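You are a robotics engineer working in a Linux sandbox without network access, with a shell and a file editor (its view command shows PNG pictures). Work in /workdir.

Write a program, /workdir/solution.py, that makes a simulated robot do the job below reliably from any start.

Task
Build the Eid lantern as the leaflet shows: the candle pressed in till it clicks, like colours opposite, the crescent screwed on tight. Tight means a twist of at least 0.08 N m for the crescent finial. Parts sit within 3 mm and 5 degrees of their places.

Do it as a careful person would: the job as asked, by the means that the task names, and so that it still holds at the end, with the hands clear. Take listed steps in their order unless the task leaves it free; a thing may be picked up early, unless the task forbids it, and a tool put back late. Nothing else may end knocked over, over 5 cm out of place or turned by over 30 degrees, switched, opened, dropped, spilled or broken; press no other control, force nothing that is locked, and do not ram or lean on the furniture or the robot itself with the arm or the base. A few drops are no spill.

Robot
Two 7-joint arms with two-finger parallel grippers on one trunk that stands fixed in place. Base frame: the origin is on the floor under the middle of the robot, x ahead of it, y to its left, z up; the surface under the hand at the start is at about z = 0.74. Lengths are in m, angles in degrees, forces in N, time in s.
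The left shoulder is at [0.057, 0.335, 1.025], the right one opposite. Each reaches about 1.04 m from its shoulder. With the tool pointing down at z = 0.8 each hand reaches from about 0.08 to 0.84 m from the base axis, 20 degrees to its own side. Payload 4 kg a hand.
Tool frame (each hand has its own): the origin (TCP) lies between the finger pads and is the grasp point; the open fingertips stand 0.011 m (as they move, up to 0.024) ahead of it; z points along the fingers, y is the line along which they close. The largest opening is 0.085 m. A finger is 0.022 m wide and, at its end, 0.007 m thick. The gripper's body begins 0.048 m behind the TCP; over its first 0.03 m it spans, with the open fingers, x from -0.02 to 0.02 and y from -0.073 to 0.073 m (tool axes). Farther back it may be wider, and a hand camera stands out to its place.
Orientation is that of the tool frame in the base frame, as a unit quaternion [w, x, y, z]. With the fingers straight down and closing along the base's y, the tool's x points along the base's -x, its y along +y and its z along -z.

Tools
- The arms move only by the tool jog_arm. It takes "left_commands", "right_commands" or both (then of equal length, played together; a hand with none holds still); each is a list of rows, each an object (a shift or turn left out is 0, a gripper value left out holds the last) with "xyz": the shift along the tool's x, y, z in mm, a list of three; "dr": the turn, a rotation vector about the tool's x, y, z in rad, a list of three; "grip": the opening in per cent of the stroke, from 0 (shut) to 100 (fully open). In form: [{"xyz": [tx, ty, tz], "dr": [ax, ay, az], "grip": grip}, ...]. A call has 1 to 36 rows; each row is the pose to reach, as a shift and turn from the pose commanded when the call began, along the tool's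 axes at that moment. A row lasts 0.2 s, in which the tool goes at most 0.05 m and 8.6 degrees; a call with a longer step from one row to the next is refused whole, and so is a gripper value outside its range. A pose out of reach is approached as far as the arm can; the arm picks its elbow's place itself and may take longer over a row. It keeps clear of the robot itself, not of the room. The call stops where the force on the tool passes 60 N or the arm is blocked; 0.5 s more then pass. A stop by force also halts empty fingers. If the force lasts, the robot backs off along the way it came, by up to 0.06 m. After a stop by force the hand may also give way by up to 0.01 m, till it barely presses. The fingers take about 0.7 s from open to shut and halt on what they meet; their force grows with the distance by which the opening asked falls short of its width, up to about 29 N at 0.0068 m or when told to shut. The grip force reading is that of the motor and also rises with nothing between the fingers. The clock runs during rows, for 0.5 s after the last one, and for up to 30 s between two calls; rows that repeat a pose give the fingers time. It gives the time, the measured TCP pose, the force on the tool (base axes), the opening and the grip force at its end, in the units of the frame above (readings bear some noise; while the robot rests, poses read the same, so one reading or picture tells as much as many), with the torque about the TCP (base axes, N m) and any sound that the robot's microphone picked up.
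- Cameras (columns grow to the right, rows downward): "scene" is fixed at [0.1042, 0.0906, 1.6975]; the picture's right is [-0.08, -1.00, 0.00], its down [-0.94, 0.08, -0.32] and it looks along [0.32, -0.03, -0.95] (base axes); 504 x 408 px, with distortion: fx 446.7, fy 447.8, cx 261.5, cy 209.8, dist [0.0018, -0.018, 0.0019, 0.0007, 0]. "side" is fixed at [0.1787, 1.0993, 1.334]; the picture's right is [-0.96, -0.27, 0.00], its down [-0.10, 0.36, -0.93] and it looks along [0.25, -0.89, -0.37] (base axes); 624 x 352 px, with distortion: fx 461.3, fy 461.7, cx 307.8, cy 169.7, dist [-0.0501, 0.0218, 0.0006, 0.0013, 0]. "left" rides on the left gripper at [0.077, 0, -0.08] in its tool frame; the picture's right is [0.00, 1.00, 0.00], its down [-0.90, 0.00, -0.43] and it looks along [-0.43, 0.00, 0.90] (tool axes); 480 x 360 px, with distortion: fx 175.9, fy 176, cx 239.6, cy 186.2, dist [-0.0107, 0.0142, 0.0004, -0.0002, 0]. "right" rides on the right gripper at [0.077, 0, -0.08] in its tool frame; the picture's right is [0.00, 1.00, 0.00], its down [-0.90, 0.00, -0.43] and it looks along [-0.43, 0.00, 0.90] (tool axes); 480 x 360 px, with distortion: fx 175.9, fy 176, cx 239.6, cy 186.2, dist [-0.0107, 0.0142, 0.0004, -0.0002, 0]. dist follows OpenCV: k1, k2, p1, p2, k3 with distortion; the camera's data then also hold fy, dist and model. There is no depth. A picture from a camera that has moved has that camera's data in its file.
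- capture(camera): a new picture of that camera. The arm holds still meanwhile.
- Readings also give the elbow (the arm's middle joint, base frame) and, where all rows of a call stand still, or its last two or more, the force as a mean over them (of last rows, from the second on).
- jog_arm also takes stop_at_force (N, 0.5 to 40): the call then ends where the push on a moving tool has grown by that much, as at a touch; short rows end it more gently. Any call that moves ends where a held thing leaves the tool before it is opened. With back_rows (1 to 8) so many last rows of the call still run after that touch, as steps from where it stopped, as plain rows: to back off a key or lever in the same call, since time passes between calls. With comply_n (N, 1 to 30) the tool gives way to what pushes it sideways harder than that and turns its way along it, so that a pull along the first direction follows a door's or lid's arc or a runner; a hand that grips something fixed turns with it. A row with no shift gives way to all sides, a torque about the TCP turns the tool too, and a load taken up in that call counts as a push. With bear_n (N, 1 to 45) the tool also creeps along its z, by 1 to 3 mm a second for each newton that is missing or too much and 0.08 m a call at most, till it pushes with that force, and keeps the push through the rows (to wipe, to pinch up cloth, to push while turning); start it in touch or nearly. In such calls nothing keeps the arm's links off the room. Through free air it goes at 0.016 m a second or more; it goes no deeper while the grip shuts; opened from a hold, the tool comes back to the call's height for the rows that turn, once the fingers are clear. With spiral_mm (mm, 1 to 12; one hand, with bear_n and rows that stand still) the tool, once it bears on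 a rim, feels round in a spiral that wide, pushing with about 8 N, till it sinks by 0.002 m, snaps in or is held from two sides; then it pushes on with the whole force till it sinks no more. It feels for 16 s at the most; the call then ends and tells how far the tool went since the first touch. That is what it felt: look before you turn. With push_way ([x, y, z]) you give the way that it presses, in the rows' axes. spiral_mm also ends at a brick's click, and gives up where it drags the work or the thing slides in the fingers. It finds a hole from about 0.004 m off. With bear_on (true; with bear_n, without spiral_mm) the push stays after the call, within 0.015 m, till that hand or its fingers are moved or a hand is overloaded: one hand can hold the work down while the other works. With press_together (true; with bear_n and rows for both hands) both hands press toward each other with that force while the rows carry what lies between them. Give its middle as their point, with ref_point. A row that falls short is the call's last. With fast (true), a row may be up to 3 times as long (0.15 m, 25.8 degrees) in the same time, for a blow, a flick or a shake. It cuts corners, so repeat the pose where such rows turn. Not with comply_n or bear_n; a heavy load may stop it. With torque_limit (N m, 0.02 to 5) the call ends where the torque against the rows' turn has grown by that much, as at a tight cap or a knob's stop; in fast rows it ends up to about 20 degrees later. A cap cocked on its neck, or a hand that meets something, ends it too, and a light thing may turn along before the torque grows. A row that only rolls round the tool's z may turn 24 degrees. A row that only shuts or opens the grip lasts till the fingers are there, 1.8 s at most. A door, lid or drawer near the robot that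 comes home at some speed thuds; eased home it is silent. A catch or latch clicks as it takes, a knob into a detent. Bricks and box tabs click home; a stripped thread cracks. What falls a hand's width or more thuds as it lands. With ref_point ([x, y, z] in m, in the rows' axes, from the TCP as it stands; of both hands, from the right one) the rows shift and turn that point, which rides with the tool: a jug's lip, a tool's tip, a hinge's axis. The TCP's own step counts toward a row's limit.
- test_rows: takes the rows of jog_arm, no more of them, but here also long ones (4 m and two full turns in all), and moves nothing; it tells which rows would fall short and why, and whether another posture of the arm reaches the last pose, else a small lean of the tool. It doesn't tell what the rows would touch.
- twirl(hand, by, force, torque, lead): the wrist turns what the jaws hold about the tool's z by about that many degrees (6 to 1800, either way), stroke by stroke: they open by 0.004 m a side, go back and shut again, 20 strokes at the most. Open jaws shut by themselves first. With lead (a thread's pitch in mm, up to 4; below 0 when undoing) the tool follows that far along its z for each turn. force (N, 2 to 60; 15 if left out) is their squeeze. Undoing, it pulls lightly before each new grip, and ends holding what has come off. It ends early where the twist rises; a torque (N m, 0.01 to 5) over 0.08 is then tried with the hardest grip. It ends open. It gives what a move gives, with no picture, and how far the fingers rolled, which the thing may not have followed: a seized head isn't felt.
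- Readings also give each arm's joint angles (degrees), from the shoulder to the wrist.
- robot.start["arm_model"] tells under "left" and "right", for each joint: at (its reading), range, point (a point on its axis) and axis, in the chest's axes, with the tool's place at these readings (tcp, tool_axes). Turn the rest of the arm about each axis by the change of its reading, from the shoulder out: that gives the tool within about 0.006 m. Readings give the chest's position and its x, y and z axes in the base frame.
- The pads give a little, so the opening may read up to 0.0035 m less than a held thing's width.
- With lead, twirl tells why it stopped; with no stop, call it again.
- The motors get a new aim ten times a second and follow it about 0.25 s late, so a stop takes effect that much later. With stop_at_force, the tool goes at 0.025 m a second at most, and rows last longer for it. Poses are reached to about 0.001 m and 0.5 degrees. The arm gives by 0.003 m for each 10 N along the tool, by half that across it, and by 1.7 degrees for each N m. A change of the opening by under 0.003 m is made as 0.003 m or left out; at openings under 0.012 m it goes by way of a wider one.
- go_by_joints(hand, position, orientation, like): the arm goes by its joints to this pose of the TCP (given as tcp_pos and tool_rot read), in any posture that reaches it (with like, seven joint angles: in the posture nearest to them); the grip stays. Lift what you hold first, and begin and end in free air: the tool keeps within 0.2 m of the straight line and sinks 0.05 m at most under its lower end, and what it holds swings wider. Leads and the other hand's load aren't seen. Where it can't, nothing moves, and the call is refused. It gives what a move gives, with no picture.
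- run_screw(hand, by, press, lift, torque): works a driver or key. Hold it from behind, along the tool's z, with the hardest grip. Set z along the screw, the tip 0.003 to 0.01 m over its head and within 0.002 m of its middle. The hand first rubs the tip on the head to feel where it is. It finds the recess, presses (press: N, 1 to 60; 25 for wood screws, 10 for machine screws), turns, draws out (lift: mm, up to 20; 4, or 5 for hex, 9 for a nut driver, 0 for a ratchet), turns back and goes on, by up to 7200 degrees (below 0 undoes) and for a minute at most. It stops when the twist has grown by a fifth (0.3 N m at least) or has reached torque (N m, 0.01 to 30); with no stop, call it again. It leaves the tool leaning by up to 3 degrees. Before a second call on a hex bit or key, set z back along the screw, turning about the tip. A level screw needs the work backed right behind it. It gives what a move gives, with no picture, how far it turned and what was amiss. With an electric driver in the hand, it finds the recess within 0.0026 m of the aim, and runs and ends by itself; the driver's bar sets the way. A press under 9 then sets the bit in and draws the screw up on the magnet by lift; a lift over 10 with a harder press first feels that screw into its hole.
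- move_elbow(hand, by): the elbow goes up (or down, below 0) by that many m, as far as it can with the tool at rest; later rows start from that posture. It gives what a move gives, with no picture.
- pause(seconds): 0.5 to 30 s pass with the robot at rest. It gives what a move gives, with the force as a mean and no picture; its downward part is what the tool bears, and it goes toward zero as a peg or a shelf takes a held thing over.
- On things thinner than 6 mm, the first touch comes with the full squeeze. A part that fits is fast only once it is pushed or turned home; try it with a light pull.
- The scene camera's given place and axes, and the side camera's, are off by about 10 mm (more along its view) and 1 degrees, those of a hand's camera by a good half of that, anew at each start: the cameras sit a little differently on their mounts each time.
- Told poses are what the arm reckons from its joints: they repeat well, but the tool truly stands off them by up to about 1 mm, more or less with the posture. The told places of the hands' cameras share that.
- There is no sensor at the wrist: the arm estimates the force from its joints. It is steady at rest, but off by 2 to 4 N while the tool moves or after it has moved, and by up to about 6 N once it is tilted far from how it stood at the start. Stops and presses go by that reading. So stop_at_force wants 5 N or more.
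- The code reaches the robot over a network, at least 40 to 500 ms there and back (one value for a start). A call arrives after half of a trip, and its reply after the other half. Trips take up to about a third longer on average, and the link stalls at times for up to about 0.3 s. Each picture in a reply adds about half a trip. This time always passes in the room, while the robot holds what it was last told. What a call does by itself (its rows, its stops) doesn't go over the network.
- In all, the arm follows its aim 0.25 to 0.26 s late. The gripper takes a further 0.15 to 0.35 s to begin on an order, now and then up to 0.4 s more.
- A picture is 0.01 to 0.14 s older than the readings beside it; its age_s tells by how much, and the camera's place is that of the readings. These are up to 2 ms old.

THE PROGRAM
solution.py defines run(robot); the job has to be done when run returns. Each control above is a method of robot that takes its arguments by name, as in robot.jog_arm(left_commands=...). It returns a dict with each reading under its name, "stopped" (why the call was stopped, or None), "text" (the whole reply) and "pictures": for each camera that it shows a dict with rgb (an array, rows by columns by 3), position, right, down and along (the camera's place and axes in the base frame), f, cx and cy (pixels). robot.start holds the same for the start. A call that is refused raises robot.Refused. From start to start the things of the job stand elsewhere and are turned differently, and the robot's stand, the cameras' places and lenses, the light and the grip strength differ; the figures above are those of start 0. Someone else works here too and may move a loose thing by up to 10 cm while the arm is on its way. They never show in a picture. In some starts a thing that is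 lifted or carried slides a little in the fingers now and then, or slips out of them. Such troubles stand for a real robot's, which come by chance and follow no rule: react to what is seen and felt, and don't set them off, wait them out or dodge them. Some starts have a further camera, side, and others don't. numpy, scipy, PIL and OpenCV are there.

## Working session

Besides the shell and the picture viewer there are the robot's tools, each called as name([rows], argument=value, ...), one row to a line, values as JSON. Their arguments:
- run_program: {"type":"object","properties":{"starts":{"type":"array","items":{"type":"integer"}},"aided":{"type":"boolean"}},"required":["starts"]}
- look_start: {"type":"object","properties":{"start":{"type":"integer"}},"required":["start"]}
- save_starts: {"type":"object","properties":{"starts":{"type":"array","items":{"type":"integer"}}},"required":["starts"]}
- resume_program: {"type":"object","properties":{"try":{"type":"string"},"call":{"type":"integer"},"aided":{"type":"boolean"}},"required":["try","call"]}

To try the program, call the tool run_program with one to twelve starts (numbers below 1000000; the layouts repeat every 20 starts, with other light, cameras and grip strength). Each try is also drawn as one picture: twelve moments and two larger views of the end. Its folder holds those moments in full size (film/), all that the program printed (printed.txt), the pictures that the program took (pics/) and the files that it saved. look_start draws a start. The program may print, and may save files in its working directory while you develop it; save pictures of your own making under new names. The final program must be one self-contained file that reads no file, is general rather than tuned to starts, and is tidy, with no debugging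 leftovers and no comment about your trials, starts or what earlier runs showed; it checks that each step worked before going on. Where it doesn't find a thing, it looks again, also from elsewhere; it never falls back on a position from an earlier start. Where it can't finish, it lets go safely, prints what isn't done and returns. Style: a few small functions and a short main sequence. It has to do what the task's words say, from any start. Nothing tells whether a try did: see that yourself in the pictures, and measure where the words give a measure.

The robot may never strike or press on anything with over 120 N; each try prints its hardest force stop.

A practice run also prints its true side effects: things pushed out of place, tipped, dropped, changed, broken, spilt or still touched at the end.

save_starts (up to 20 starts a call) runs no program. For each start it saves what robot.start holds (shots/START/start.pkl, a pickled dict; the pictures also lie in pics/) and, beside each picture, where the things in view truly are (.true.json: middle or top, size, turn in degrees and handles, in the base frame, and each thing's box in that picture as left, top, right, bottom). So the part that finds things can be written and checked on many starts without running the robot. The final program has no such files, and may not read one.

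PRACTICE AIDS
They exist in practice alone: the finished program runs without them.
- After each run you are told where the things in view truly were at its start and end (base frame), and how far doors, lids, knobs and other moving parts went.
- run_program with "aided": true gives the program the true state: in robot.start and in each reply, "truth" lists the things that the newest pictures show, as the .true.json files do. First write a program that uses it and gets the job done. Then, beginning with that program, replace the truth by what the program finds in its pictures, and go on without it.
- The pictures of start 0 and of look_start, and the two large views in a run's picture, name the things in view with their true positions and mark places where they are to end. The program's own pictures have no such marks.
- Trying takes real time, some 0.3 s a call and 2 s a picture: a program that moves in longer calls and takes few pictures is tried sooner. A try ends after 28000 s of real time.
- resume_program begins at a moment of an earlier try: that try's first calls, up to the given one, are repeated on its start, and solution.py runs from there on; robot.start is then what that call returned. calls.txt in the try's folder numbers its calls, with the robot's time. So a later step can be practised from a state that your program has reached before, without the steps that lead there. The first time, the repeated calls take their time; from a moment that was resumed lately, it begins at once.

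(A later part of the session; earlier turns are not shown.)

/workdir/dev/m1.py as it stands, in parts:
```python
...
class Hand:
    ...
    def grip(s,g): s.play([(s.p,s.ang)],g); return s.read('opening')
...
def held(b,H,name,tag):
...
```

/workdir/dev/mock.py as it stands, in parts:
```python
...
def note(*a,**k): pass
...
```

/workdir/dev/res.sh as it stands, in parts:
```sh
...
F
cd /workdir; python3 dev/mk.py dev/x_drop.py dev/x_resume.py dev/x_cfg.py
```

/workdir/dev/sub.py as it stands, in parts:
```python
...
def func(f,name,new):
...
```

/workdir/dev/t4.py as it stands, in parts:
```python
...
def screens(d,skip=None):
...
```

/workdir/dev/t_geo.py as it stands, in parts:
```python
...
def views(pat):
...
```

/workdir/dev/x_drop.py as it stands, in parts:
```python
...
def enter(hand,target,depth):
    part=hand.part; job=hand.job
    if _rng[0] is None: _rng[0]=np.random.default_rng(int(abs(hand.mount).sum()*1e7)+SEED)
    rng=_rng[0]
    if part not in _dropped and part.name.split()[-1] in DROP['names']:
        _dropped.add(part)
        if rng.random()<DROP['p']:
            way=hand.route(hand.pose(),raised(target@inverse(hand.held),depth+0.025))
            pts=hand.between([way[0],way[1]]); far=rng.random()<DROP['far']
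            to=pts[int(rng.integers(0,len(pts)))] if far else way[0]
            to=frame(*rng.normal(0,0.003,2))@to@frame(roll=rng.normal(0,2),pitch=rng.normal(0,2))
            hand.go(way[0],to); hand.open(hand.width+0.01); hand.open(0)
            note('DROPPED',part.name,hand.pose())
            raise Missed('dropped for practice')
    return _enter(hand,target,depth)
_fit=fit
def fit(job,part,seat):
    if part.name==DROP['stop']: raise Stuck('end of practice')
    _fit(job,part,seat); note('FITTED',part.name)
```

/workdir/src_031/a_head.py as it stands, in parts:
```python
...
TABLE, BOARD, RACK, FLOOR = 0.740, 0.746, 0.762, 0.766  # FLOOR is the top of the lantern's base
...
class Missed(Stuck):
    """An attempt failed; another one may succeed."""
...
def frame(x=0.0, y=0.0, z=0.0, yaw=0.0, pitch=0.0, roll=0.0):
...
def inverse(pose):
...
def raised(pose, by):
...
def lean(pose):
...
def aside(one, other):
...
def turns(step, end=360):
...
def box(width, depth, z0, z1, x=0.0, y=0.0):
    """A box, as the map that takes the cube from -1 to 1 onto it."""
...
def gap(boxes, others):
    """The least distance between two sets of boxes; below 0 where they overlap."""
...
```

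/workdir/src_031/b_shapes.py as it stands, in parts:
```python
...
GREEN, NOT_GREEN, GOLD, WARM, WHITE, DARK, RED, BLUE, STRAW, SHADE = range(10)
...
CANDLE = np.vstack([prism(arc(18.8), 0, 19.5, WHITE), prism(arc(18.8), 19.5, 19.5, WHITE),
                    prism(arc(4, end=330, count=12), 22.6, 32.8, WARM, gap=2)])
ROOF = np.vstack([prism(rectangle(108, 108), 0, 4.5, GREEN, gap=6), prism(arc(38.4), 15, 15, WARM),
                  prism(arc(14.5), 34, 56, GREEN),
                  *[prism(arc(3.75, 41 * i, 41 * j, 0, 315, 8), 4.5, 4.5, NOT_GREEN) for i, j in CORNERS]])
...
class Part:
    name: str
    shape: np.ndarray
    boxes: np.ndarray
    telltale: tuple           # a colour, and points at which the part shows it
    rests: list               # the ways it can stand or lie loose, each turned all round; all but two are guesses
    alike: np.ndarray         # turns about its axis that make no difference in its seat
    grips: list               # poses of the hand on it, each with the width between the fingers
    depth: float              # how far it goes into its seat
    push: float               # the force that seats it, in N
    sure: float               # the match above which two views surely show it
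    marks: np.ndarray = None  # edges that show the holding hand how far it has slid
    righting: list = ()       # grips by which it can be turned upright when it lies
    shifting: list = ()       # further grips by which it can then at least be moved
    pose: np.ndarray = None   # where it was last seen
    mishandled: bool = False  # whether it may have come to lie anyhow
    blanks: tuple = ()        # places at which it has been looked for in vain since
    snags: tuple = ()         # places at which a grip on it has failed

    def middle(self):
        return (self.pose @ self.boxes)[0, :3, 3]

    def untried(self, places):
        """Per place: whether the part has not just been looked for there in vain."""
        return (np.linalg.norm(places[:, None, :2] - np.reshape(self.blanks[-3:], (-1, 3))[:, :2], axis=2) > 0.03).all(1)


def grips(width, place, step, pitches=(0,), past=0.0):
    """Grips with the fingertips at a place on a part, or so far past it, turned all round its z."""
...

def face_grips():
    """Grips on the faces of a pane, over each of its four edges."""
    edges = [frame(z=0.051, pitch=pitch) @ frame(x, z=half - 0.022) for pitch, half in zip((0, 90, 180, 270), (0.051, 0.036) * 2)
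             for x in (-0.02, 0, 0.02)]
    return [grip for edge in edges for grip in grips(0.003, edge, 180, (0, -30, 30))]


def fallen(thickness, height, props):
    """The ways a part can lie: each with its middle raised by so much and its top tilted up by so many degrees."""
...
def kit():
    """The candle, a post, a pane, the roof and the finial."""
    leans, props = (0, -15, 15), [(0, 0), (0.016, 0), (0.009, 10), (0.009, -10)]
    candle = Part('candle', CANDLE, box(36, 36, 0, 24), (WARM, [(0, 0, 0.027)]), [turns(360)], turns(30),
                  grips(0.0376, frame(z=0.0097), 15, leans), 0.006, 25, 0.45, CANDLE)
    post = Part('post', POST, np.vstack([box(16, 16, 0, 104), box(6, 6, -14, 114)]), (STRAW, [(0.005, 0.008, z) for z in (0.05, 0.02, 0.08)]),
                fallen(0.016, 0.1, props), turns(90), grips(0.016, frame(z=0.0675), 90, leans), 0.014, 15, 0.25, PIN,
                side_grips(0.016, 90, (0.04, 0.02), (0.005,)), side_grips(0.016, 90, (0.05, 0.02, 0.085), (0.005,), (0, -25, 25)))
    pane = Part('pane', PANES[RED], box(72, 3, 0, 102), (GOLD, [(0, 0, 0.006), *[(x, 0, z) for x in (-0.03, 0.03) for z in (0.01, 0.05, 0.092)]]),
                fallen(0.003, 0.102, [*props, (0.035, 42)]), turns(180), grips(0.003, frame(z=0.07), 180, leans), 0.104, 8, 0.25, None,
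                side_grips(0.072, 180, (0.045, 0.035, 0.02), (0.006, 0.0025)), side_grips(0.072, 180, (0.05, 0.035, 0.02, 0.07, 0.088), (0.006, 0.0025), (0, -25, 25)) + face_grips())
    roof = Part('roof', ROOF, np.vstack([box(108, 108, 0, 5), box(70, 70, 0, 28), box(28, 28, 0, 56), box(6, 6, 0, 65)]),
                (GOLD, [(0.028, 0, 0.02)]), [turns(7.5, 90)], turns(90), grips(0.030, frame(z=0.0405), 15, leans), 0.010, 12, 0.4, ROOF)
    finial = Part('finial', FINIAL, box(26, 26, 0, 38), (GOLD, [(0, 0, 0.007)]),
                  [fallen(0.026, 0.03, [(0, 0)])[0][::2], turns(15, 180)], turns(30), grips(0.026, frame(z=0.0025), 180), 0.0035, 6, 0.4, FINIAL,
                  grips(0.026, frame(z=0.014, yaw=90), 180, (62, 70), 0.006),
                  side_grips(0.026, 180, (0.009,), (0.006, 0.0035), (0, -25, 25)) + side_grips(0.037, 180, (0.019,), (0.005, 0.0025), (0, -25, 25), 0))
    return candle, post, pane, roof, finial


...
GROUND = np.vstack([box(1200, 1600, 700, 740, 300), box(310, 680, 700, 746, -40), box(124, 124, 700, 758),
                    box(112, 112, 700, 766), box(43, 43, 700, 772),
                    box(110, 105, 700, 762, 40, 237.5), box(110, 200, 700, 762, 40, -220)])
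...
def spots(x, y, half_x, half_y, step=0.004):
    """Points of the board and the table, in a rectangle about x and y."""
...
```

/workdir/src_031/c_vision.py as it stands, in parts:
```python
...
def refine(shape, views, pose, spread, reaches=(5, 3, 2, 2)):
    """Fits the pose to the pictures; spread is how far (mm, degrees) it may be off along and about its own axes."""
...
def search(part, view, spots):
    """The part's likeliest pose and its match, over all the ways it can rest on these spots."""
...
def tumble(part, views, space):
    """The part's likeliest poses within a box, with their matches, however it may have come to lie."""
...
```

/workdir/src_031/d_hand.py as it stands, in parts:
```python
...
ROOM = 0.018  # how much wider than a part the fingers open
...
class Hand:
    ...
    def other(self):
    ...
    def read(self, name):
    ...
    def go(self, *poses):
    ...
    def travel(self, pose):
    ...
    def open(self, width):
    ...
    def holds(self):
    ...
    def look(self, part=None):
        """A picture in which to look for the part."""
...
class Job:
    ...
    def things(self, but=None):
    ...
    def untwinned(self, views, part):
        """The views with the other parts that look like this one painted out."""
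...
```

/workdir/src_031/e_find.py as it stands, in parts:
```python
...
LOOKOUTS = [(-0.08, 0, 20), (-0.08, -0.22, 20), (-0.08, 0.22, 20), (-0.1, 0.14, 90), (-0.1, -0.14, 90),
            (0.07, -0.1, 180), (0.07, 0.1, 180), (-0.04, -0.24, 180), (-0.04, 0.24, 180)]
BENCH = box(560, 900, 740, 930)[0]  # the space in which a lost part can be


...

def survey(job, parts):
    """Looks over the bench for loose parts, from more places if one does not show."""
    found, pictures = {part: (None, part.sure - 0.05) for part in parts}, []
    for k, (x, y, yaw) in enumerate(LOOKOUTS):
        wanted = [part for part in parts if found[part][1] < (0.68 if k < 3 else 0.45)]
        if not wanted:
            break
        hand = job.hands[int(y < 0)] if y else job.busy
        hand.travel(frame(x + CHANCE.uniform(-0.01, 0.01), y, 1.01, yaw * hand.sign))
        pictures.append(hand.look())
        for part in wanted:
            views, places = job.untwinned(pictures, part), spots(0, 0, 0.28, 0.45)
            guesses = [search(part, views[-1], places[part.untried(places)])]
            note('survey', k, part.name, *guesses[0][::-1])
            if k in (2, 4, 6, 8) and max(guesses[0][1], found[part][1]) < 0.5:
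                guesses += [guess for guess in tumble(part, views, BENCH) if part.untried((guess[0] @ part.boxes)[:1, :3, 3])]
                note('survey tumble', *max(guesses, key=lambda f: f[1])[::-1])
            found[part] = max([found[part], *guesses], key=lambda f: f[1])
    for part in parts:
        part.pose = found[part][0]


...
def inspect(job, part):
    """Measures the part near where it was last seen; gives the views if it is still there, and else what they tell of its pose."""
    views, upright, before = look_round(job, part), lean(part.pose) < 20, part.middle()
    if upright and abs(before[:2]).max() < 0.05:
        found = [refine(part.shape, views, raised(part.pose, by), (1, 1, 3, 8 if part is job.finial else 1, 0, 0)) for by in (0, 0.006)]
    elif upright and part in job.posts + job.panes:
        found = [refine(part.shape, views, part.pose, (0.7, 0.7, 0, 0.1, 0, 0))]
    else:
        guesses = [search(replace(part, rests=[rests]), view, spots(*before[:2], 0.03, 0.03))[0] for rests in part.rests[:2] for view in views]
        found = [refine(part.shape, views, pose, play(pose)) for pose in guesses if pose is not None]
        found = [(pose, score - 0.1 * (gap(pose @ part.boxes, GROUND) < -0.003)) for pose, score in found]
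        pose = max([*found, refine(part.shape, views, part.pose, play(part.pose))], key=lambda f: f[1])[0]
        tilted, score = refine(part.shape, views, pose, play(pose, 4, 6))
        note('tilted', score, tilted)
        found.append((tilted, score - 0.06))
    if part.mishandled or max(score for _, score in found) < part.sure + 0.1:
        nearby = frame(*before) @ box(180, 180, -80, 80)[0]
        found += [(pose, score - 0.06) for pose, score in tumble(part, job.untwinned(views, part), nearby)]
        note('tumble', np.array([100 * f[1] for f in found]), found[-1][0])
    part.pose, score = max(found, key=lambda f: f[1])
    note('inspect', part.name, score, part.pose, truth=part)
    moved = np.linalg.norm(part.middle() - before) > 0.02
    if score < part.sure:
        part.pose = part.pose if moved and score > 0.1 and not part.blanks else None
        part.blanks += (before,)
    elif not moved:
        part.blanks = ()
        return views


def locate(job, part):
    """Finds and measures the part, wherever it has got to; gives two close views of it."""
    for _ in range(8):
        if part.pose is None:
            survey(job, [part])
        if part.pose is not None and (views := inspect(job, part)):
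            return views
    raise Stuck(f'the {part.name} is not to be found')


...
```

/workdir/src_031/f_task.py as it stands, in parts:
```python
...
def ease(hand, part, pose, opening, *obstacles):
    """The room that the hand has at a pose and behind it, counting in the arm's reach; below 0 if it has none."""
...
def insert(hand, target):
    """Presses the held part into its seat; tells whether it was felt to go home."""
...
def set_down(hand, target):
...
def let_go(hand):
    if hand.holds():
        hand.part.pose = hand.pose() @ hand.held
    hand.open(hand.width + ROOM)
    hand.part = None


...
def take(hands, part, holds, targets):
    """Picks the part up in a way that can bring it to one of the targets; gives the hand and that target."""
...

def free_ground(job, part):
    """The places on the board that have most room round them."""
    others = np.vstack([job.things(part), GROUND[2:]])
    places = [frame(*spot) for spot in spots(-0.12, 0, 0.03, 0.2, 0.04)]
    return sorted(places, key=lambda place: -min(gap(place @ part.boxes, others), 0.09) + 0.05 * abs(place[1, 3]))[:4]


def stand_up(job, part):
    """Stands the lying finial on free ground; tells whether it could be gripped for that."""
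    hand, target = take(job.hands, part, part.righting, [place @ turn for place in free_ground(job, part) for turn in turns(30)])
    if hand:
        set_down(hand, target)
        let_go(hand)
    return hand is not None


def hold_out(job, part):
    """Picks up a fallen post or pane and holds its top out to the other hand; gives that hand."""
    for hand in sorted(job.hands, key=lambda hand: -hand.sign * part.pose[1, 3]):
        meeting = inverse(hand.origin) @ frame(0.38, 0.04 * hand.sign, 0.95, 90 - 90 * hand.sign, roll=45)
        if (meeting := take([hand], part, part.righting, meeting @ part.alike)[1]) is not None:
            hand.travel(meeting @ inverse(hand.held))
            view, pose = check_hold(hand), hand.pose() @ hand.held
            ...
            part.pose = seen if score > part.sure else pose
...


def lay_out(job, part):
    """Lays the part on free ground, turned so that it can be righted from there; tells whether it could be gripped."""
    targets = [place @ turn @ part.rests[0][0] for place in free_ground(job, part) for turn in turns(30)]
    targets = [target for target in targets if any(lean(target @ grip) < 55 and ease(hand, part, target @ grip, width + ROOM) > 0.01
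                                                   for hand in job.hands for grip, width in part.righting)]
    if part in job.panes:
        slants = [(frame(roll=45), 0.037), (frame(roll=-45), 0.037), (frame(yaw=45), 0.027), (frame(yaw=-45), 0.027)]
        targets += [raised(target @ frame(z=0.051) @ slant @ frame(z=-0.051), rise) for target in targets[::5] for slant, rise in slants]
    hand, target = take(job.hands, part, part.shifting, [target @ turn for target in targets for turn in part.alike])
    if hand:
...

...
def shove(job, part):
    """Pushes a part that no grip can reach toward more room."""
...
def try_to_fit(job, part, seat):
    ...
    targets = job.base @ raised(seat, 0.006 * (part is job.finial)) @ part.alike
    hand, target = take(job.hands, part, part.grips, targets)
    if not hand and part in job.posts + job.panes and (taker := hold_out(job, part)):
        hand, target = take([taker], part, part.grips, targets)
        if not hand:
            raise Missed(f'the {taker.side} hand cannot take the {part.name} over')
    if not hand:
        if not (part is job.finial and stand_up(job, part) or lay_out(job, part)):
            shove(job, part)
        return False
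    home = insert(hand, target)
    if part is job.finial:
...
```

```bash
cd /workdir && cat > /tmp/ed3.py <<'EOF'
import sys; sys.path.insert(0,'dev'); from sub import *
sub('b_shapes.py',
('''    def untried(self, places):
        """Per place: whether the part has not just been looked for there in vain."""
        return (np.linalg.norm(places[:, None, :2] - np.reshape(self.blanks[-3:], (-1, 3))[:, :2], axis=2) > 0.03).all(1)
''','''    def may_be_at(self, places):
        """Per place: whether it lies short of the leaflet, and the part has not just been looked for there in vain."""
        apart = np.linalg.norm(places[:, None] - np.reshape(self.blanks[-3:], (-1, 3)), axis=2)
        return (places[:, 0] < 0.19) & (apart > 0.035).all(1)
'''),
("""    mishandled: bool = False  # whether it may have come to lie anyhow
""","""    whereabouts: tuple = ()   # x and y of where it was last measured, or left the hand
    mishandled: bool = False  # whether it may have come to lie anyhow
"""),
('''def face_grips():
    """Grips on the faces of a pane, over each of its four edges."""
    edges = [frame(z=0.051, pitch=pitch) @ frame(x, z=half - 0.022) for pitch, half in zip((0, 90, 180, 270), (0.051, 0.036) * 2)
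             for x in (-0.02, 0, 0.02)]
    return [grip for edge in edges for grip in grips(0.003, edge, 180, (0, -30, 30))]
''','''def face_grips(width, middle, depths):
    """Grips on the faces of a plate over each of its four edges, the fingertips so far from its middle."""
    edges = [middle @ frame(pitch=90 * k) @ frame(x, z=depths[k % 2]) for k in range(4) for x in (-0.02, 0, 0.02)]
    return [grip for edge in edges for grip in grips(width, edge, 180, (0, -30, 30))]
'''),
(" + face_grips())"," + face_grips(0.003, frame(z=0.051), (0.029, 0.014)))"),
("""    candle = Part('candle', CANDLE, box(36, 36, 0, 24), (WARM, [(0, 0, 0.027)]), [turns(360)], turns(30),
                  grips(0.0376, frame(z=0.0097), 15, leans), 0.006, 25, 0.45, CANDLE)
""","""    candle = Part('candle', CANDLE, box(36, 36, 0, 24), (WARM, [(0, 0, 0.027)]),
                  [fallen(0.0376, 0.0195, [(0, 0)])[0][::2], turns(360)], turns(30),
                  grips(0.0376, frame(z=0.0097), 15, leans), 0.006, 25, 0.45, CANDLE,
                  grips(0.0376, frame(z=0.015), 10, (62, 70), 0.006), grips(0.0376, frame(z=0.0097), 10, (90, 115, 140), 0.006))
"""),
("0.010, 12, 0.4, ROOF)","0.010, 12, 0.4, ROOF,\n                face_grips(0.0045, frame(z=0.00225, roll=90), (0.041, 0.041)))"))
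sub('e_find.py',
("BENCH = box(560, 900, 740, 930)[0]  # the space in which a lost part can be\n","BENCH = (0, 0, 0.28, 0.45)  # its middle, and how far it goes to either side\n"),
("def survey(job, parts):\n    \"\"\"Looks over the bench for loose parts,","def survey(job, parts, area=BENCH):\n    \"\"\"Looks over an area for loose parts,"),
("""    for k, (x, y, yaw) in enumerate(LOOKOUTS):
""","""    places, space = spots(*area), frame(*area[:2], TABLE + 0.095) @ np.diag([*area[2:], 0.095, 1])
    lookouts = sorted(LOOKOUTS, key=lambda lookout: (abs(np.subtract(lookout[:2], area[:2])) > area[2:]).any())
    for k, (x, y, yaw) in enumerate(lookouts):
"""),
("""            views, places = job.untwinned(pictures, part), spots(0, 0, 0.28, 0.45)
            guesses = [search(part, views[-1], places[part.untried(places)])]
""","""            views = job.untwinned(pictures, part)
            guesses = [search(part, views[-1], places[part.may_be_at(places)])]
"""),
("tumble(part, views, BENCH) if part.untried(","tumble(part, views, space) if part.may_be_at("),
("""        part.blanks = ()
        return views
""","""        part.blanks, part.whereabouts = (), part.middle()[:2]
        return views
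"""),
("""    for _ in range(8):
        if part.pose is None:
            survey(job, [part])
""","""    for k in range(8):
        if part.pose is None:
            survey(job, [part], (*part.whereabouts, 0.16, 0.16) if len(part.whereabouts) and k < 3 else BENCH)
"""))
sub('f_task.py',
("""    if hand.holds():
        hand.part.pose = hand.pose() @ hand.held
    hand.open(hand.width + ROOM)
""","""    part, pose = hand.part, hand.pose() @ hand.held
    if hand.holds():
        part.pose = pose
    elif aside(pose, part.pose) > 0.04:
        part.pose = None
    part.whereabouts = hand.pose()[:2, 3]
    hand.open(hand.width + ROOM)
"""),
("""    hand, target = take(job.hands, part, part.grips, targets)
    if not hand and part in job.posts + job.panes and (taker := hold_out(job, part)):
        hand, target = take([taker], part, part.grips, targets)
        if not hand:
            raise Missed(f'the {taker.side} hand cannot take the {part.name} over')
    if not hand:
        if not (part is job.finial and stand_up(job, part) or lay_out(job, part)):
            shove(job, part)
        return False
""","""    small = part in (job.candle, job.finial)
    hand, target = take(job.hands, part, part.grips, targets)
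    if not hand and not small:
        hand, target = hand_over(job, part, targets)
    if not hand:
        if not (small and stand_up(job, part) or lay_out(job, part)):
            shove(job, part)
        return False
"""))
func('f_task.py','hold_out','''
def hand_over(job, part, targets):
    """Picks up a part that has fallen over and passes it to the other hand; gives that hand and its target."""
    for hand in sorted(job.hands, key=lambda hand: -hand.sign * part.pose[1, 3]):
        meeting = inverse(hand.origin) @ frame(0.38, 0.04 * hand.sign, 0.95, 90 - 90 * hand.sign, roll=45)
        if (meeting := take([hand], part, part.righting, meeting @ part.alike)[1]) is None:
            continue
        hand.travel(meeting @ inverse(hand.held))
        view, pose, clamped = hand.look(part), hand.pose() @ hand.held, abs(hand.held[1, :3]) > 0.7
        view.screens = view.screens[:10]
        seen, score = refine(part.shape, [view], pose, np.r_[np.where(clamped, 0.5, 3), 2 * clamped[::-1]])
        note('held out', score, inverse(pose) @ seen, truth=part)
        part.pose = seen if score > part.sure else pose
        crosswise = [(grip, width) for grip, width in part.grips if abs(grip[:3, 1] @ hand.held[1, :3]) < 0.5]
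        taker, target = take([hand.other()], part, crosswise, targets)
        if not taker:
            raise Missed(f'the {part.name} cannot be handed over')
        return taker, target
    return None, None
''')
func('f_task.py','free_ground','''
def free_ground(job, part, rest, holds):
    """Ways to put the part down on the board with much room round it, and with room for one of these grips."""
    others = np.vstack([job.things(part), GROUND[2:]])
    places = [frame(*spot) for spot in spots(-0.12, 0, 0.03, 0.2, 0.04)]
    places.sort(key=lambda place: -min(gap(place @ part.boxes, others), 0.09) + 0.05 * abs(place[1, 3]))
    return [target for place in places[:4] for target in place @ turns(30) @ rest
            if any(lean(target @ grip) < 55 and ease(hand, part, target @ grip, width + ROOM) > 0.01
                   for hand in job.hands for grip, width in holds)]
''')
func('f_task.py','stand_up','''
def move_aside(job, part, holds, targets):
    """Sets the part down at one of the targets; tells whether it could be gripped for that."""
    hand, target = take(job.hands, part, holds, targets)
    if hand:
        set_down(hand, target)
        let_go(hand)
        hand.go(hand.pose() @ frame(z=0.05 * (part in job.panes)))
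    return hand is not None


def stand_up(job, part):
    return move_aside(job, part, part.righting, free_ground(job, part, frame(), part.grips))
''')
func('f_task.py','lay_out','''
def lay_out(job, part):
    """Lays the part on free ground, turned so that it can be righted from there."""
    targets = free_ground(job, part, part.rests[0][0], part.righting)
    if part in job.panes:
        slants = [(frame(roll=45), 0.037), (frame(roll=-45), 0.037), (frame(yaw=45), 0.027), (frame(yaw=-45), 0.027)]
        targets += [raised(target @ frame(z=0.051) @ slant @ frame(z=-0.051), rise) for target in targets[::5] for slant, rise in slants]
    return move_aside(job, part, part.shifting, [target @ turn for target in targets for turn in part.alike])
''')
EOF
python3 /tmp/ed3.py && python3 dev/mk.py && cat dev/mock.py | head -40
```

```text
1243 lines
import sys,json,glob,time,pickle
exec(open('/workdir/solution.py').read())
def note(*a,**k): pass
np.set_printoptions(suppress=True,precision=3,linewidth=200)
class Fake:
    Refused=KeyError
    def __init__(s,n): s.start=pickle.load(open(f'/workdir/shots/{n}/start.pkl','rb'))
def layout(n):
    T={}
    for f in glob.glob(f'/workdir/shots/{n}/pics/*.true.json'):
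        for x in json.load(open(f))['things']: T[x['name']]=x
    job=Job(Fake(n)); b=T['lantern base']['centre']
    for h in job.hands: h.origin=frame(b[0],b[1])
    def at(k): c=T[k]['centre']; return c[0]-b[0],c[1]-b[1],c[2],T[k]['yaw']
    job.candle.pose=frame(*at('battery candle'))@frame(z=-0.018); job.roof.pose=frame(*at('lantern roof'))@frame(z=-0.032)
    job.finial.pose=frame(*at('crescent finial'))@frame(roll=90)@frame(z=-0.019)
    return job
def show(job,part,targets,tag):
    t=time.time(); P=plans(job,part,{'stand':RIGHTING,'LAY':SHIFTING}.get(tag,part.grips),targets); t=time.time()-t
    if not P: print('   ',tag,'NONE'); return None
    room,hand,grip,width,target=P[0]; t1=time.time()
    nv=[len(viewpoints(job,h,part)) for h in job.hands]; t2=time.time()
    hand.part,hand.held=part,inverse(grip); job.readings[hand.side+'_opening']=width
    way=hand.route(part.pose@grip,target@grip); hand.part=None
    if room<0.0095 or tag in sys.argv: print('   ',tag,hand.side,'room %.1f'%(room*1000),hand.numbers(part.pose@grip)[3:].round(),hand.numbers(target@grip).round(2),'w',width,'h %.2f'%way[0][2,3],nv,'%.1f %.1f %.1f'%(t,t2-t1,time.time()-t2))
    part.pose=target; return target
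if __name__=='__main__':
  for n in [int(a) for a in sys.argv[1:] if a.isdigit()] or range(19):
    job=layout(n); print(n); B=frame(z=FLOOR)
    show(job,job.candle,B@job.candle.alike,'candle')
    for post,(i,j) in zip(job.posts,CORNERS): show(job,post,B@frame(.041*i,.041*j)@post.alike,'post')
    for pane,yaw in zip([job.panes[k] for k in (0,3,1,2)],(-90,90,0,180)): show(job,pane,B@frame(yaw=yaw)@frame(y=.041)@pane.alike,'pane')
    show(job,job.roof,frame(z=EAVES)@job.roof.alike,'roof'); f=job.finial
    for k in range(2):
        if show(job,f,[p@t for p in free_ground(job,f) for t in turns(30)],'stand') is not None: break
        show(job,f,[p@t@frame(0,0,0.013,roll=90)@frame(z=-0.015) for p in free_ground(job,f) for t in turns(30)],'LAY')
    show(job,f,frame(z=0.932)@f.alike,'finial')
```

```bash
cd /workdir && cat > /tmp/ed4.py <<'EOF'
import sys; sys.path.insert(0,'dev'); from sub import *
sub('f_task.py',
('''    """Sets the part down at one of the targets; tells whether it could be gripped for that."""''','''    """Sets the part down at one of the targets; gives the hand that did it, if one could."""'''),
("""        hand.go(hand.pose() @ frame(z=0.05 * (part in job.panes)))
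    return hand is not None
""","""    return hand
"""),
("""    return move_aside(job, part, part.shifting, [target @ turn for target in targets for turn in part.alike])
""","""    if hand := move_aside(job, part, part.shifting, [target @ turn for target in targets for turn in part.alike]):
        hand.go(hand.pose() @ frame(z=0.05))
    return hand
"""))
s=open('dev/x_drop.py').read()
s=s.replace("            hand.go(way[0],to); hand.open(hand.width+0.01); hand.open(0)\n",
"""            hand.go(way[0],to)
            tilt=DROP.get('tilt',{}).get(part.name,0)
            if tilt: hand.go(raised(to,0.04)); hand.go(raised(to,0.04)@frame(pitch=tilt*rng.uniform(0.7,1)))
            hand.open(hand.width+0.02); hand.open(0)
""")
s=s.replace("    if part.name==DROP['stop']: raise","    if part.name in DROP.get('skip',()): return\n    if part.name==DROP['stop']: raise")
open('dev/x_drop.py','w').write(s)
EOF
python3 /tmp/ed4.py && cat > dev/x_cfg.py <<'EOF'
DROP=dict(names=('candle','post'),stop='red pane',p=0.8,far=0.6,tilt={'candle':70}); SEED=1
EOF
python3 dev/mk.py dev/x_drop.py dev/x_cfg.py
```

```text
1273 lines
```

run_program(starts=[30,31,32,33,34,37], aided=true)

```text
start 30: the program ran to its end; ended at 783 s after 203 calls; force stops 0; side effects: none; picture: runs/033_start30/film.png
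truly, at the start (base frame, m): corner post middle [0.422, 0.377, 0.812], turned -90.0 degrees; corner post middle [0.422, 0.312, 0.812], turned -90.0 degrees; corner post middle [0.492, 0.377, 0.812], turned -90.0 degrees; corner post middle [0.492, 0.312, 0.812], turned -90.0 degrees; red window pane middle [0.422, -0.063, 0.797], turned -90.0 degrees; blue window pane middle [0.422, -0.163, 0.797], turned -90.0 degrees; red window pane middle [0.492, -0.163, 0.797], turned -90.0 degrees; blue window pane middle [0.492, -0.063, 0.797], turned -90.0 degrees; lantern roof middle [0.285, 0.171, 0.778], turned -89.0 degrees; battery candle middle [0.269, -0.01, 0.764], turned -59.0 degrees; crescent finial middle [0.279, -0.095, 0.759], turned 47.0 degrees; leaflet middle [0.691, 0.002, 0.873], turned -83.0 degrees; lantern base middle [0.417, 0.107, 0.759], turned -90.0 degrees; lantern jig middle [0.377, 0.107, 0.751], turned -90.0 degrees
truly, at the end (base frame, m): corner post middle [0.422, 0.377, 0.812], turned -90.0 degrees; corner post middle [0.422, 0.312, 0.812], turned -90.0 degrees; corner post middle [0.492, 0.377, 0.812], turned -90.0 degrees; corner post middle [0.492, 0.312, 0.812], turned -90.0 degrees; red window pane middle [0.422, -0.063, 0.797], turned -90.0 degrees; blue window pane middle [0.422, -0.163, 0.797], turned -90.0 degrees; red window pane middle [0.492, -0.163, 0.797], turned -90.0 degrees; blue window pane middle [0.492, -0.063, 0.797], turned -90.0 degrees; lantern roof middle [0.285, 0.171, 0.778], turned -89.0 degrees; battery candle middle [0.361, 0.238, 0.76], turned 158.0 degrees; crescent finial middle [0.281, -0.094, 0.759], turned 47.0 degrees
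Giving up, as the candle is not to be found. Not fitted: candle, post, post, post, post, red pane, red pane, blue pane, blue pane, roof, finial

start 31: the program ran to its end; ended at 1238 s after 262 calls; force stops 0; side effects: none; picture: runs/033_start31/film.png
truly, at the start (base frame, m): corner post middle [0.472, 0.277, 0.812], turned -90.0 degrees; corner post middle [0.472, 0.212, 0.812], turned -90.0 degrees; corner post middle [0.542, 0.277, 0.812], turned -90.0 degrees; corner post middle [0.542, 0.212, 0.812], turned -90.0 degrees; red window pane middle [0.472, -0.163, 0.797], turned -90.0 degrees; blue window pane middle [0.472, -0.263, 0.797], turned -90.0 degrees; red window pane middle [0.542, -0.263, 0.797], turned -90.0 degrees; blue window pane middle [0.542, -0.163, 0.797], turned -90.0 degrees; lantern roof middle [0.321, 0.053, 0.778], turned -65.0 degrees; battery candle middle [0.261, -0.199, 0.762], turned -3.0 degrees; crescent finial middle [0.389, -0.128, 0.759], turned -43.0 degrees; leaflet middle [0.755, 0.106, 0.873], turned -101.0 degrees; lantern base middle [0.467, 0.007, 0.759], turned -90.0 degrees; lantern jig middle [0.427, 0.007, 0.751], turned -90.0 degrees
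truly, at the end (base frame, m): corner post middle [0.472, 0.277, 0.812], turned -90.0 degrees; corner post middle [0.472, 0.212, 0.812], turned -90.0 degrees; corner post middle [0.542, 0.277, 0.812], turned -90.0 degrees; corner post middle [0.542, 0.212, 0.812], turned -90.0 degrees; red window pane middle [0.472, -0.163, 0.797], turned -90.0 degrees; blue window pane middle [0.472, -0.263, 0.797], turned -90.0 degrees; red window pane middle [0.542, -0.263, 0.797], turned -90.0 degrees; blue window pane middle [0.542, -0.163, 0.797], turned -90.0 degrees; lantern roof middle [0.321, 0.053, 0.778], turned -65.0 degrees; battery candle middle [0.373, -0.496, 0.759], turned -80.0 degrees; crescent finial middle [0.387, -0.127, 0.759], turned -43.0 degrees
Giving up, as the candle is not to be found. Not fitted: candle, post, post, post, post, red pane, red pane, blue pane, blue pane, roof, finial

start 32: the program ran to its end; ended at 1869 s after 454 calls; force stops 0; side effects: lantern candle is still touched; picture: runs/033_start32/film.png
truly, at the start (base frame, m): corner post middle [0.422, 0.277, 0.812], turned -90.0 degrees; corner post middle [0.422, 0.212, 0.812], turned -90.0 degrees; corner post middle [0.492, 0.277, 0.812], turned -90.0 degrees; corner post middle [0.492, 0.212, 0.812], turned -90.0 degrees; red window pane middle [0.422, -0.163, 0.797], turned -90.0 degrees; blue window pane middle [0.422, -0.263, 0.797], turned -90.0 degrees; red window pane middle [0.492, -0.263, 0.797], turned -90.0 degrees; blue window pane middle [0.492, -0.163, 0.797], turned -90.0 degrees; lantern roof middle [0.265, 0.242, 0.778], turned -103.0 degrees; battery candle middle [0.383, -0.134, 0.764], turned 78.0 degrees; crescent finial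 middle [0.299, -0.028, 0.759], turned -35.0 degrees; lantern base middle [0.417, 0.007, 0.759], turned -90.0 degrees; lantern jig middle [0.377, 0.007, 0.751], turned -90.0 degrees; leaflet middle [0.717, 0.141, 0.873], turned -83.0 degrees
truly, at the end (base frame, m): corner post middle [0.422, 0.277, 0.812], turned -90.0 degrees; corner post middle [0.422, 0.212, 0.812], turned -90.0 degrees; corner post middle [0.492, 0.277, 0.812], turned -90.0 degrees; corner post middle [0.492, 0.212, 0.812], turned -90.0 degrees; red window pane middle [0.422, -0.163, 0.797], turned -90.0 degrees; blue window pane middle [0.422, -0.263, 0.797], turned -90.0 degrees; red window pane middle [0.492, -0.263, 0.797], turned -90.0 degrees; blue window pane middle [0.492, -0.163, 0.797], turned -90.0 degrees; lantern roof middle [0.265, 0.242, 0.778], turned -103.0 degrees; battery candle middle [0.164, 0.011, 0.744], turned -137.0 degrees; crescent finial middle [0.3, -0.029, 0.759], turned -35.0 degrees
Giving up, as the candle could not be fitted. Not fitted: candle, post, post, post, post, red pane, red pane, blue pane, blue pane, roof, finial

start 33: the program ran to its end; ended at 874 s after 398 calls; force stops 0; side effects: none; picture: runs/033_start33/film.png
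truly, at the start (base frame, m): corner post middle [0.472, 0.227, 0.812], turned -90.0 degrees; corner post middle [0.472, 0.162, 0.812], turned -90.0 degrees; corner post middle [0.542, 0.227, 0.812], turned -90.0 degrees; corner post middle [0.542, 0.162, 0.812], turned -90.0 degrees; red window pane middle [0.472, -0.213, 0.797], turned -90.0 degrees; blue window pane middle [0.472, -0.313, 0.797], turned -90.0 degrees; red window pane middle [0.542, -0.313, 0.797], turned -90.0 degrees; blue window pane middle [0.542, -0.213, 0.797], turned -90.0 degrees; lantern roof middle [0.319, 0.236, 0.778], turned -123.0 degrees; battery candle middle [0.391, -0.336, 0.764], turned 153.0 degrees; crescent finial middle [0.36, 0.009, 0.759], turned -64.0 degrees; lantern base middle [0.467, -0.043, 0.759], turned -90.0 degrees; lantern jig middle [0.427, -0.043, 0.751], turned -90.0 degrees; leaflet middle [0.749, -0.087, 0.873], turned -90.0 degrees
truly, at the end (base frame, m): corner post middle [0.508, -0.002, 0.816], turned -90.0 degrees; corner post middle [0.508, -0.084, 0.816], turned 0.0 degrees; corner post middle [0.426, -0.002, 0.816], turned -91.0 degrees; corner post middle [0.426, -0.084, 0.816], turned -180.0 degrees; red window pane middle [0.472, -0.213, 0.797], turned -90.0 degrees; blue window pane middle [0.472, -0.313, 0.797], turned -90.0 degrees; red window pane middle [0.542, -0.313, 0.797], turned -90.0 degrees; blue window pane middle [0.542, -0.213, 0.797], turned -90.0 degrees; lantern roof middle [0.319, 0.236, 0.778], turned -123.0 degrees; battery candle middle [0.467, -0.043, 0.785], turned 154.0 degrees; crescent finial middle [0.361, 0.007, 0.759], turned -64.0 degrees
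Giving up, as end of practice. Not fitted: red pane, red pane, blue pane, blue pane, roof, finial

start 34: the program ran to its end; ended at 2089 s after 598 calls; force stops 0; side effects: none; picture: runs/033_start34/film.png
truly, at the start (base frame, m): corner post middle [0.522, 0.277, 0.812], turned -90.0 degrees; corner post middle [0.522, 0.212, 0.812], turned -90.0 degrees; corner post middle [0.592, 0.277, 0.812], turned -90.0 degrees; corner post middle [0.592, 0.212, 0.812], turned -90.0 degrees; red window pane middle [0.522, -0.163, 0.797], turned -90.0 degrees; blue window pane middle [0.522, -0.263, 0.797], turned -90.0 degrees; red window pane middle [0.592, -0.263, 0.797], turned -90.0 degrees; blue window pane middle [0.592, -0.163, 0.797], turned -90.0 degrees; lantern roof middle [0.373, 0.051, 0.778], turned 75.0 degrees; battery candle middle [0.427, -0.086, 0.764], turned 73.0 degrees; crescent finial middle [0.468, -0.273, 0.759], turned 158.0 degrees; lantern base middle [0.517, 0.007, 0.759], turned -90.0 degrees; lantern jig middle [0.477, 0.007, 0.751], turned -90.0 degrees; leaflet middle [0.791, 0.059, 0.873], turned -98.0 degrees
truly, at the end (base frame, m): corner post middle [0.557, 0.048, 0.816], turned 0.0 degrees; corner post middle [0.557, -0.033, 0.816], turned 0.0 degrees; corner post middle [0.486, 0.088, 0.767], turned 90.0 degrees; corner post middle [0.475, -0.034, 0.816], turned -90.0 degrees; red window pane middle [0.522, -0.163, 0.797], turned -90.0 degrees; blue window pane middle [0.522, -0.263, 0.797], turned -90.0 degrees; red window pane middle [0.592, -0.263, 0.797], turned -90.0 degrees; blue window pane middle [0.592, -0.163, 0.797], turned -90.0 degrees; lantern roof middle [0.373, 0.051, 0.778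], turned 75.0 degrees; battery candle middle [0.516, 0.008, 0.785], turned 139.0 degrees; crescent finial middle [0.469, -0.273, 0.759], turned 158.0 degrees
Giving up, as the post is not to be found. Not fitted: post, red pane, red pane, blue pane, blue pane, roof, finial

start 37: the program ran to its end; ended at 1113 s after 255 calls; force stops 0; side effects: lantern candle is still touched; picture: runs/033_start37/film.png
truly, at the start (base frame, m): corner post middle [0.422, 0.327, 0.812], turned -90.0 degrees; corner post middle [0.422, 0.262, 0.812], turned -90.0 degrees; corner post middle [0.492, 0.327, 0.812], turned -90.0 degrees; corner post middle [0.492, 0.262, 0.812], turned -90.0 degrees; red window pane middle [0.422, -0.113, 0.797], turned -90.0 degrees; blue window pane middle [0.422, -0.213, 0.797], turned -90.0 degrees; red window pane middle [0.492, -0.213, 0.797], turned -90.0 degrees; blue window pane middle [0.492, -0.113, 0.797], turned -90.0 degrees; lantern roof middle [0.324, 0.286, 0.778], turned 122.0 degrees; battery candle middle [0.304, 0.051, 0.764], turned -149.0 degrees; crescent finial middle [0.213, -0.134, 0.753], turned 15.0 degrees; lantern base middle [0.417, 0.057, 0.759], turned -90.0 degrees; lantern jig middle [0.377, 0.057, 0.751], turned -90.0 degrees; leaflet middle [0.708, -0.033, 0.873], turned -81.0 degrees
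truly, at the end (base frame, m): corner post middle [0.422, 0.327, 0.812], turned -90.0 degrees; corner post middle [0.422, 0.262, 0.812], turned -90.0 degrees; corner post middle [0.492, 0.327, 0.812], turned -90.0 degrees; corner post middle [0.492, 0.262, 0.812], turned -90.0 degrees; red window pane middle [0.422, -0.113, 0.797], turned -90.0 degrees; blue window pane middle [0.422, -0.213, 0.797], turned -90.0 degrees; red window pane middle [0.492, -0.213, 0.797], turned -90.0 degrees; blue window pane middle [0.492, -0.113, 0.797], turned -90.0 degrees; lantern roof middle [0.324, 0.286, 0.778], turned 122.0 degrees; battery candle middle [0.077, 0.227, 0.759], turned 70.0 degrees; crescent finial middle [0.213, -0.134, 0.753], turned 15.0 degrees
Giving up, as the candle is not to be found. Not fitted: candle, post, post, post, post, red pane, red pane, blue pane, blue pane, roof, finial
```

```bash
cd /workdir; for n in 30 32; do echo == $n; awk '/DROPPED/{f=1} f' runs/033_start$n/log.txt | grep -v " lower \|base now\|tilted\| hold\|practice\|gripped\|pins\|at grip" | cut -c1-160 | head -32; done
```

```text
== 30
 141 #22 DROPPED candle [-56.5 -56.5 909.7 -130.0 47.5 2.4] 
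 142 #22 TRY call 62 candle 
 148 #23 survey 0 candle 0.267 [-213.8 39.3 758.8 89.5 0.0 90.0] 
 157 #24 survey 1 candle 0.22 [-213.2 -195.9 758.8 89.6 -0.0 90.0] 
 165 #25 survey 2 candle 0.264 [-213.8 12.5 758.8 70.8 -0.0 90.0] 
 165 #25 survey tumble 0.264 [-213.8 12.5 758.8 70.8 -0.0 90.0] 
 186 #26 survey 3 candle 0.268 [-11.2 16.4 746.0 -5.2 0.0 0.0] 
 197 #27 survey 4 candle 0.233 [-214.1 39.4 758.8 85.8 0.0 90.0] 
 197 #27 survey tumble 0.233 [-214.1 39.4 758.8 85.8 0.0 90.0] 
 214 #28 survey 5 candle 0.28 [-18.4 -6.9 746.0 -37.1 0.0 0.0] 
 220 #29 survey 6 candle 0.232 [-213.7 39.2 758.8 89.6 -0.0 90.0] 
 220 #29 survey tumble 0.232 [-213.7 39.2 758.8 89.6 -0.0 90.0] 
 241 #30 survey 7 candle 0.3 [-205.7 -151.3 758.8 90.1 0.0 90.0] 
 253 #31 survey 8 candle 0.267 [-205.2 12.7 758.8 86.1 0.0 90.0] 
 253 #31 survey tumble 0.272 [-209.6 5.3 759.6 -148.5 71.0 -150.7] 
 271 #32 survey 0 candle 0.178 [-186.7 64.1 746.0 -1.1 0.0 0.0] 
 282 #33 survey 1 candle 0.254 [-215.8 26.4 758.8 74.2 0.0 90.0] 
 288 #34 survey 2 candle 0.322 [-0.5 -20.4 746.0 6.0 0.0 0.0] 
 288 #34 survey tumble 0.322 [-0.5 -20.4 746.0 6.0 0.0 0.0] 
 306 #35 survey 3 candle 0.206 [-179.8 42.7 764.8 176.9 0.0 90.0] 
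 316 #36 survey 4 candle 0.25 [-214.8 21.9 758.8 85.7 0.0 90.0] 
 316 #36 survey tumble 0.25 [-214.8 21.9 758.8 85.7 0.0 90.0] 
 337 #37 survey 5 candle 0.239 [-17.5 -7.5 746.0 -2.0 0.0 0.0] 
 343 #38 survey 6 candle 0.231 [-213.7 19.7 758.8 90.1 0.0 90.0] 
 343 #38 survey tumble 0.231 [-213.7 19.7 758.8 90.1 0.0 90.0] 
 363 #39 survey 7 candle 0.335 [-200.6 98.7 764.8 114.6 0.0 90.0] 
 376 #40 survey 8 candle 0.295 [-201.3 20.4 764.8 79.1 -0.0 90.0] 
 376 #40 survey tumble 0.338 [-210.9 2.9 758.8 169.5 71.4 166.9] 
 395 #41 survey 0 candle 0.181 [-186.7 58.5 746.0 4.2 0.0 0.0] 
 404 #42 survey 1 candle 0.281 [-215.8 23.9 758.8 76.1 -0.0 90.0] 
 410 #43 survey 2 candle 0.303 [-215.6 8.1 758.8 82.4 0.0 90.0] 
 410 #43 survey tumble 0.303 [-215.6 8.1 758.8 82.4 0.0 90.0] 
== 32
 127 #21 DROPPED candle [-37.1 -135.8 950.5 -13.8 37.2 -2.7] 
 129 #21 TRY call 59 candle 
 138 #23 tumble [0.3 -3.9 -6.7 3.0 -2.8 15.9 10.1] [-136.7 -106.2 814.4 89.5 10.1 -62.3] 
 138 #23 inspect candle 0.159 [-152.4 -103.2 827.0 77.4 16.2 115.8]  TRUE [-253.0 4.0 744.0] y-153.0 t80
 151 #25 tumble [8.3 3.9 0.4 1.9 5.0 26.5 23.2] [-208.2 -99.2 763.5 10.2 18.5 172.9] 
 151 #25 inspect candle 0.265 [-214.5 -103.8 743.1 10.0 18.7 -5.8]  TRUE [-253.0 4.0 744.0] y-151.0 t80
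 165 #26 survey 0 candle 0.247 [-7.5 19.5 746.0 5.9 0.0 0.0] 
 171 #27 survey 1 candle 0.262 [-15.2 12.0 746.0 -5.5 0.0 0.0] 
 178 #28 survey 2 candle 0.364 [110.2 -261.1 764.8 129.2 0.0 90.0] 
 178 #28 survey tumble 0.364 [110.2 -261.1 764.8 129.2 0.0 90.0] 
 192 #29 survey 3 candle 0.363 [-192.2 -177.4 764.8 56.6 0.0 90.0] 
 198 #30 survey 4 candle 0.422 [-209.4 -165.5 758.8 91.5 0.0 90.0] 
 198 #30 survey tumble 0.422 [-209.4 -165.5 758.8 91.5 0.0 90.0] 
 216 #31 survey 5 candle 0.261 [10.8 16.3 746.0 0.9 0.0 0.0] 
 222 #32 survey 6 candle 0.208 [4.7 20.1 746.0 -39.7 0.0 0.0] 
 222 #32 survey tumble 0.246 [-213.4 -6.8 756.8 -103.9 63.0 -105.0] 
 238 #33 survey 7 candle 0.282 [-6.0 20.0 746.0 5.4 0.0 0.0] 
 244 #34 survey 8 candle 0.222 [-15.2 12.1 746.0 -4.5 0.0 0.0] 
 244 #34 survey tumble 0.222 [-15.2 12.1 746.0 -4.5 0.0 0.0] 
 272 #36 tumble [10.4 -2.2 -10.5 -2.1 5.2 15.6 3.3] [-197.1 -147.1 754.0 -56.4 73.3 123.4] 
 272 #36 inspect candle 0.156 [-216.7 -148.4 741.9 -67.8 75.2 -69.5]  TRUE [-253.0 4.0 744.0] y-146.0 t80
 281 #37 survey 0 candle 0.493 [-231.2 5.6 758.8 -88.1 0.0 90.0] 
 292 #38 survey 1 candle 0.359 [91.5 -358.5 758.8 -111.5 0.0 90.0] 
 305 #39 survey 2 candle 0.325 [127.4 322.5 758.8 -4.9 0.0 90.0] 
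 305 #39 survey tumble 0.325 [127.4 322.5 758.8 -4.9 0.0 90.0] 
 324 #41 tumble [43.3 43.1 29.6 -0.7 40.6 47.1 27.1] [-258.1 3.2 759.4 109.9 -61.1 66.8] 
 324 #41 inspect candle 0.471 [-239.1 2.8 762.5 125.4 -47.8 -134.9]  TRUE [-253.0 4.0 744.0] y-144.0 t80
 324 #41 neighbour finial 0.66 [-106.7 -20.3 759.0 -39.0 0.0 90.0] 
 324 #41 MISS there is no way to move the candle 
 324 #41 TRY call 106 candle 
 361 #43 tumble [33.2 35.1 5.8 7.3 40.6 55.4 29.5] [-253.6 4.0 743.7 90.6 -2.5 95.5] 
 361 #43 inspect candle 0.554 [-234.1 4.4 742.6 90.6 -2.5 -84.4]  TRUE [-253.0 4.0 744.0] y-142.0 t80
```

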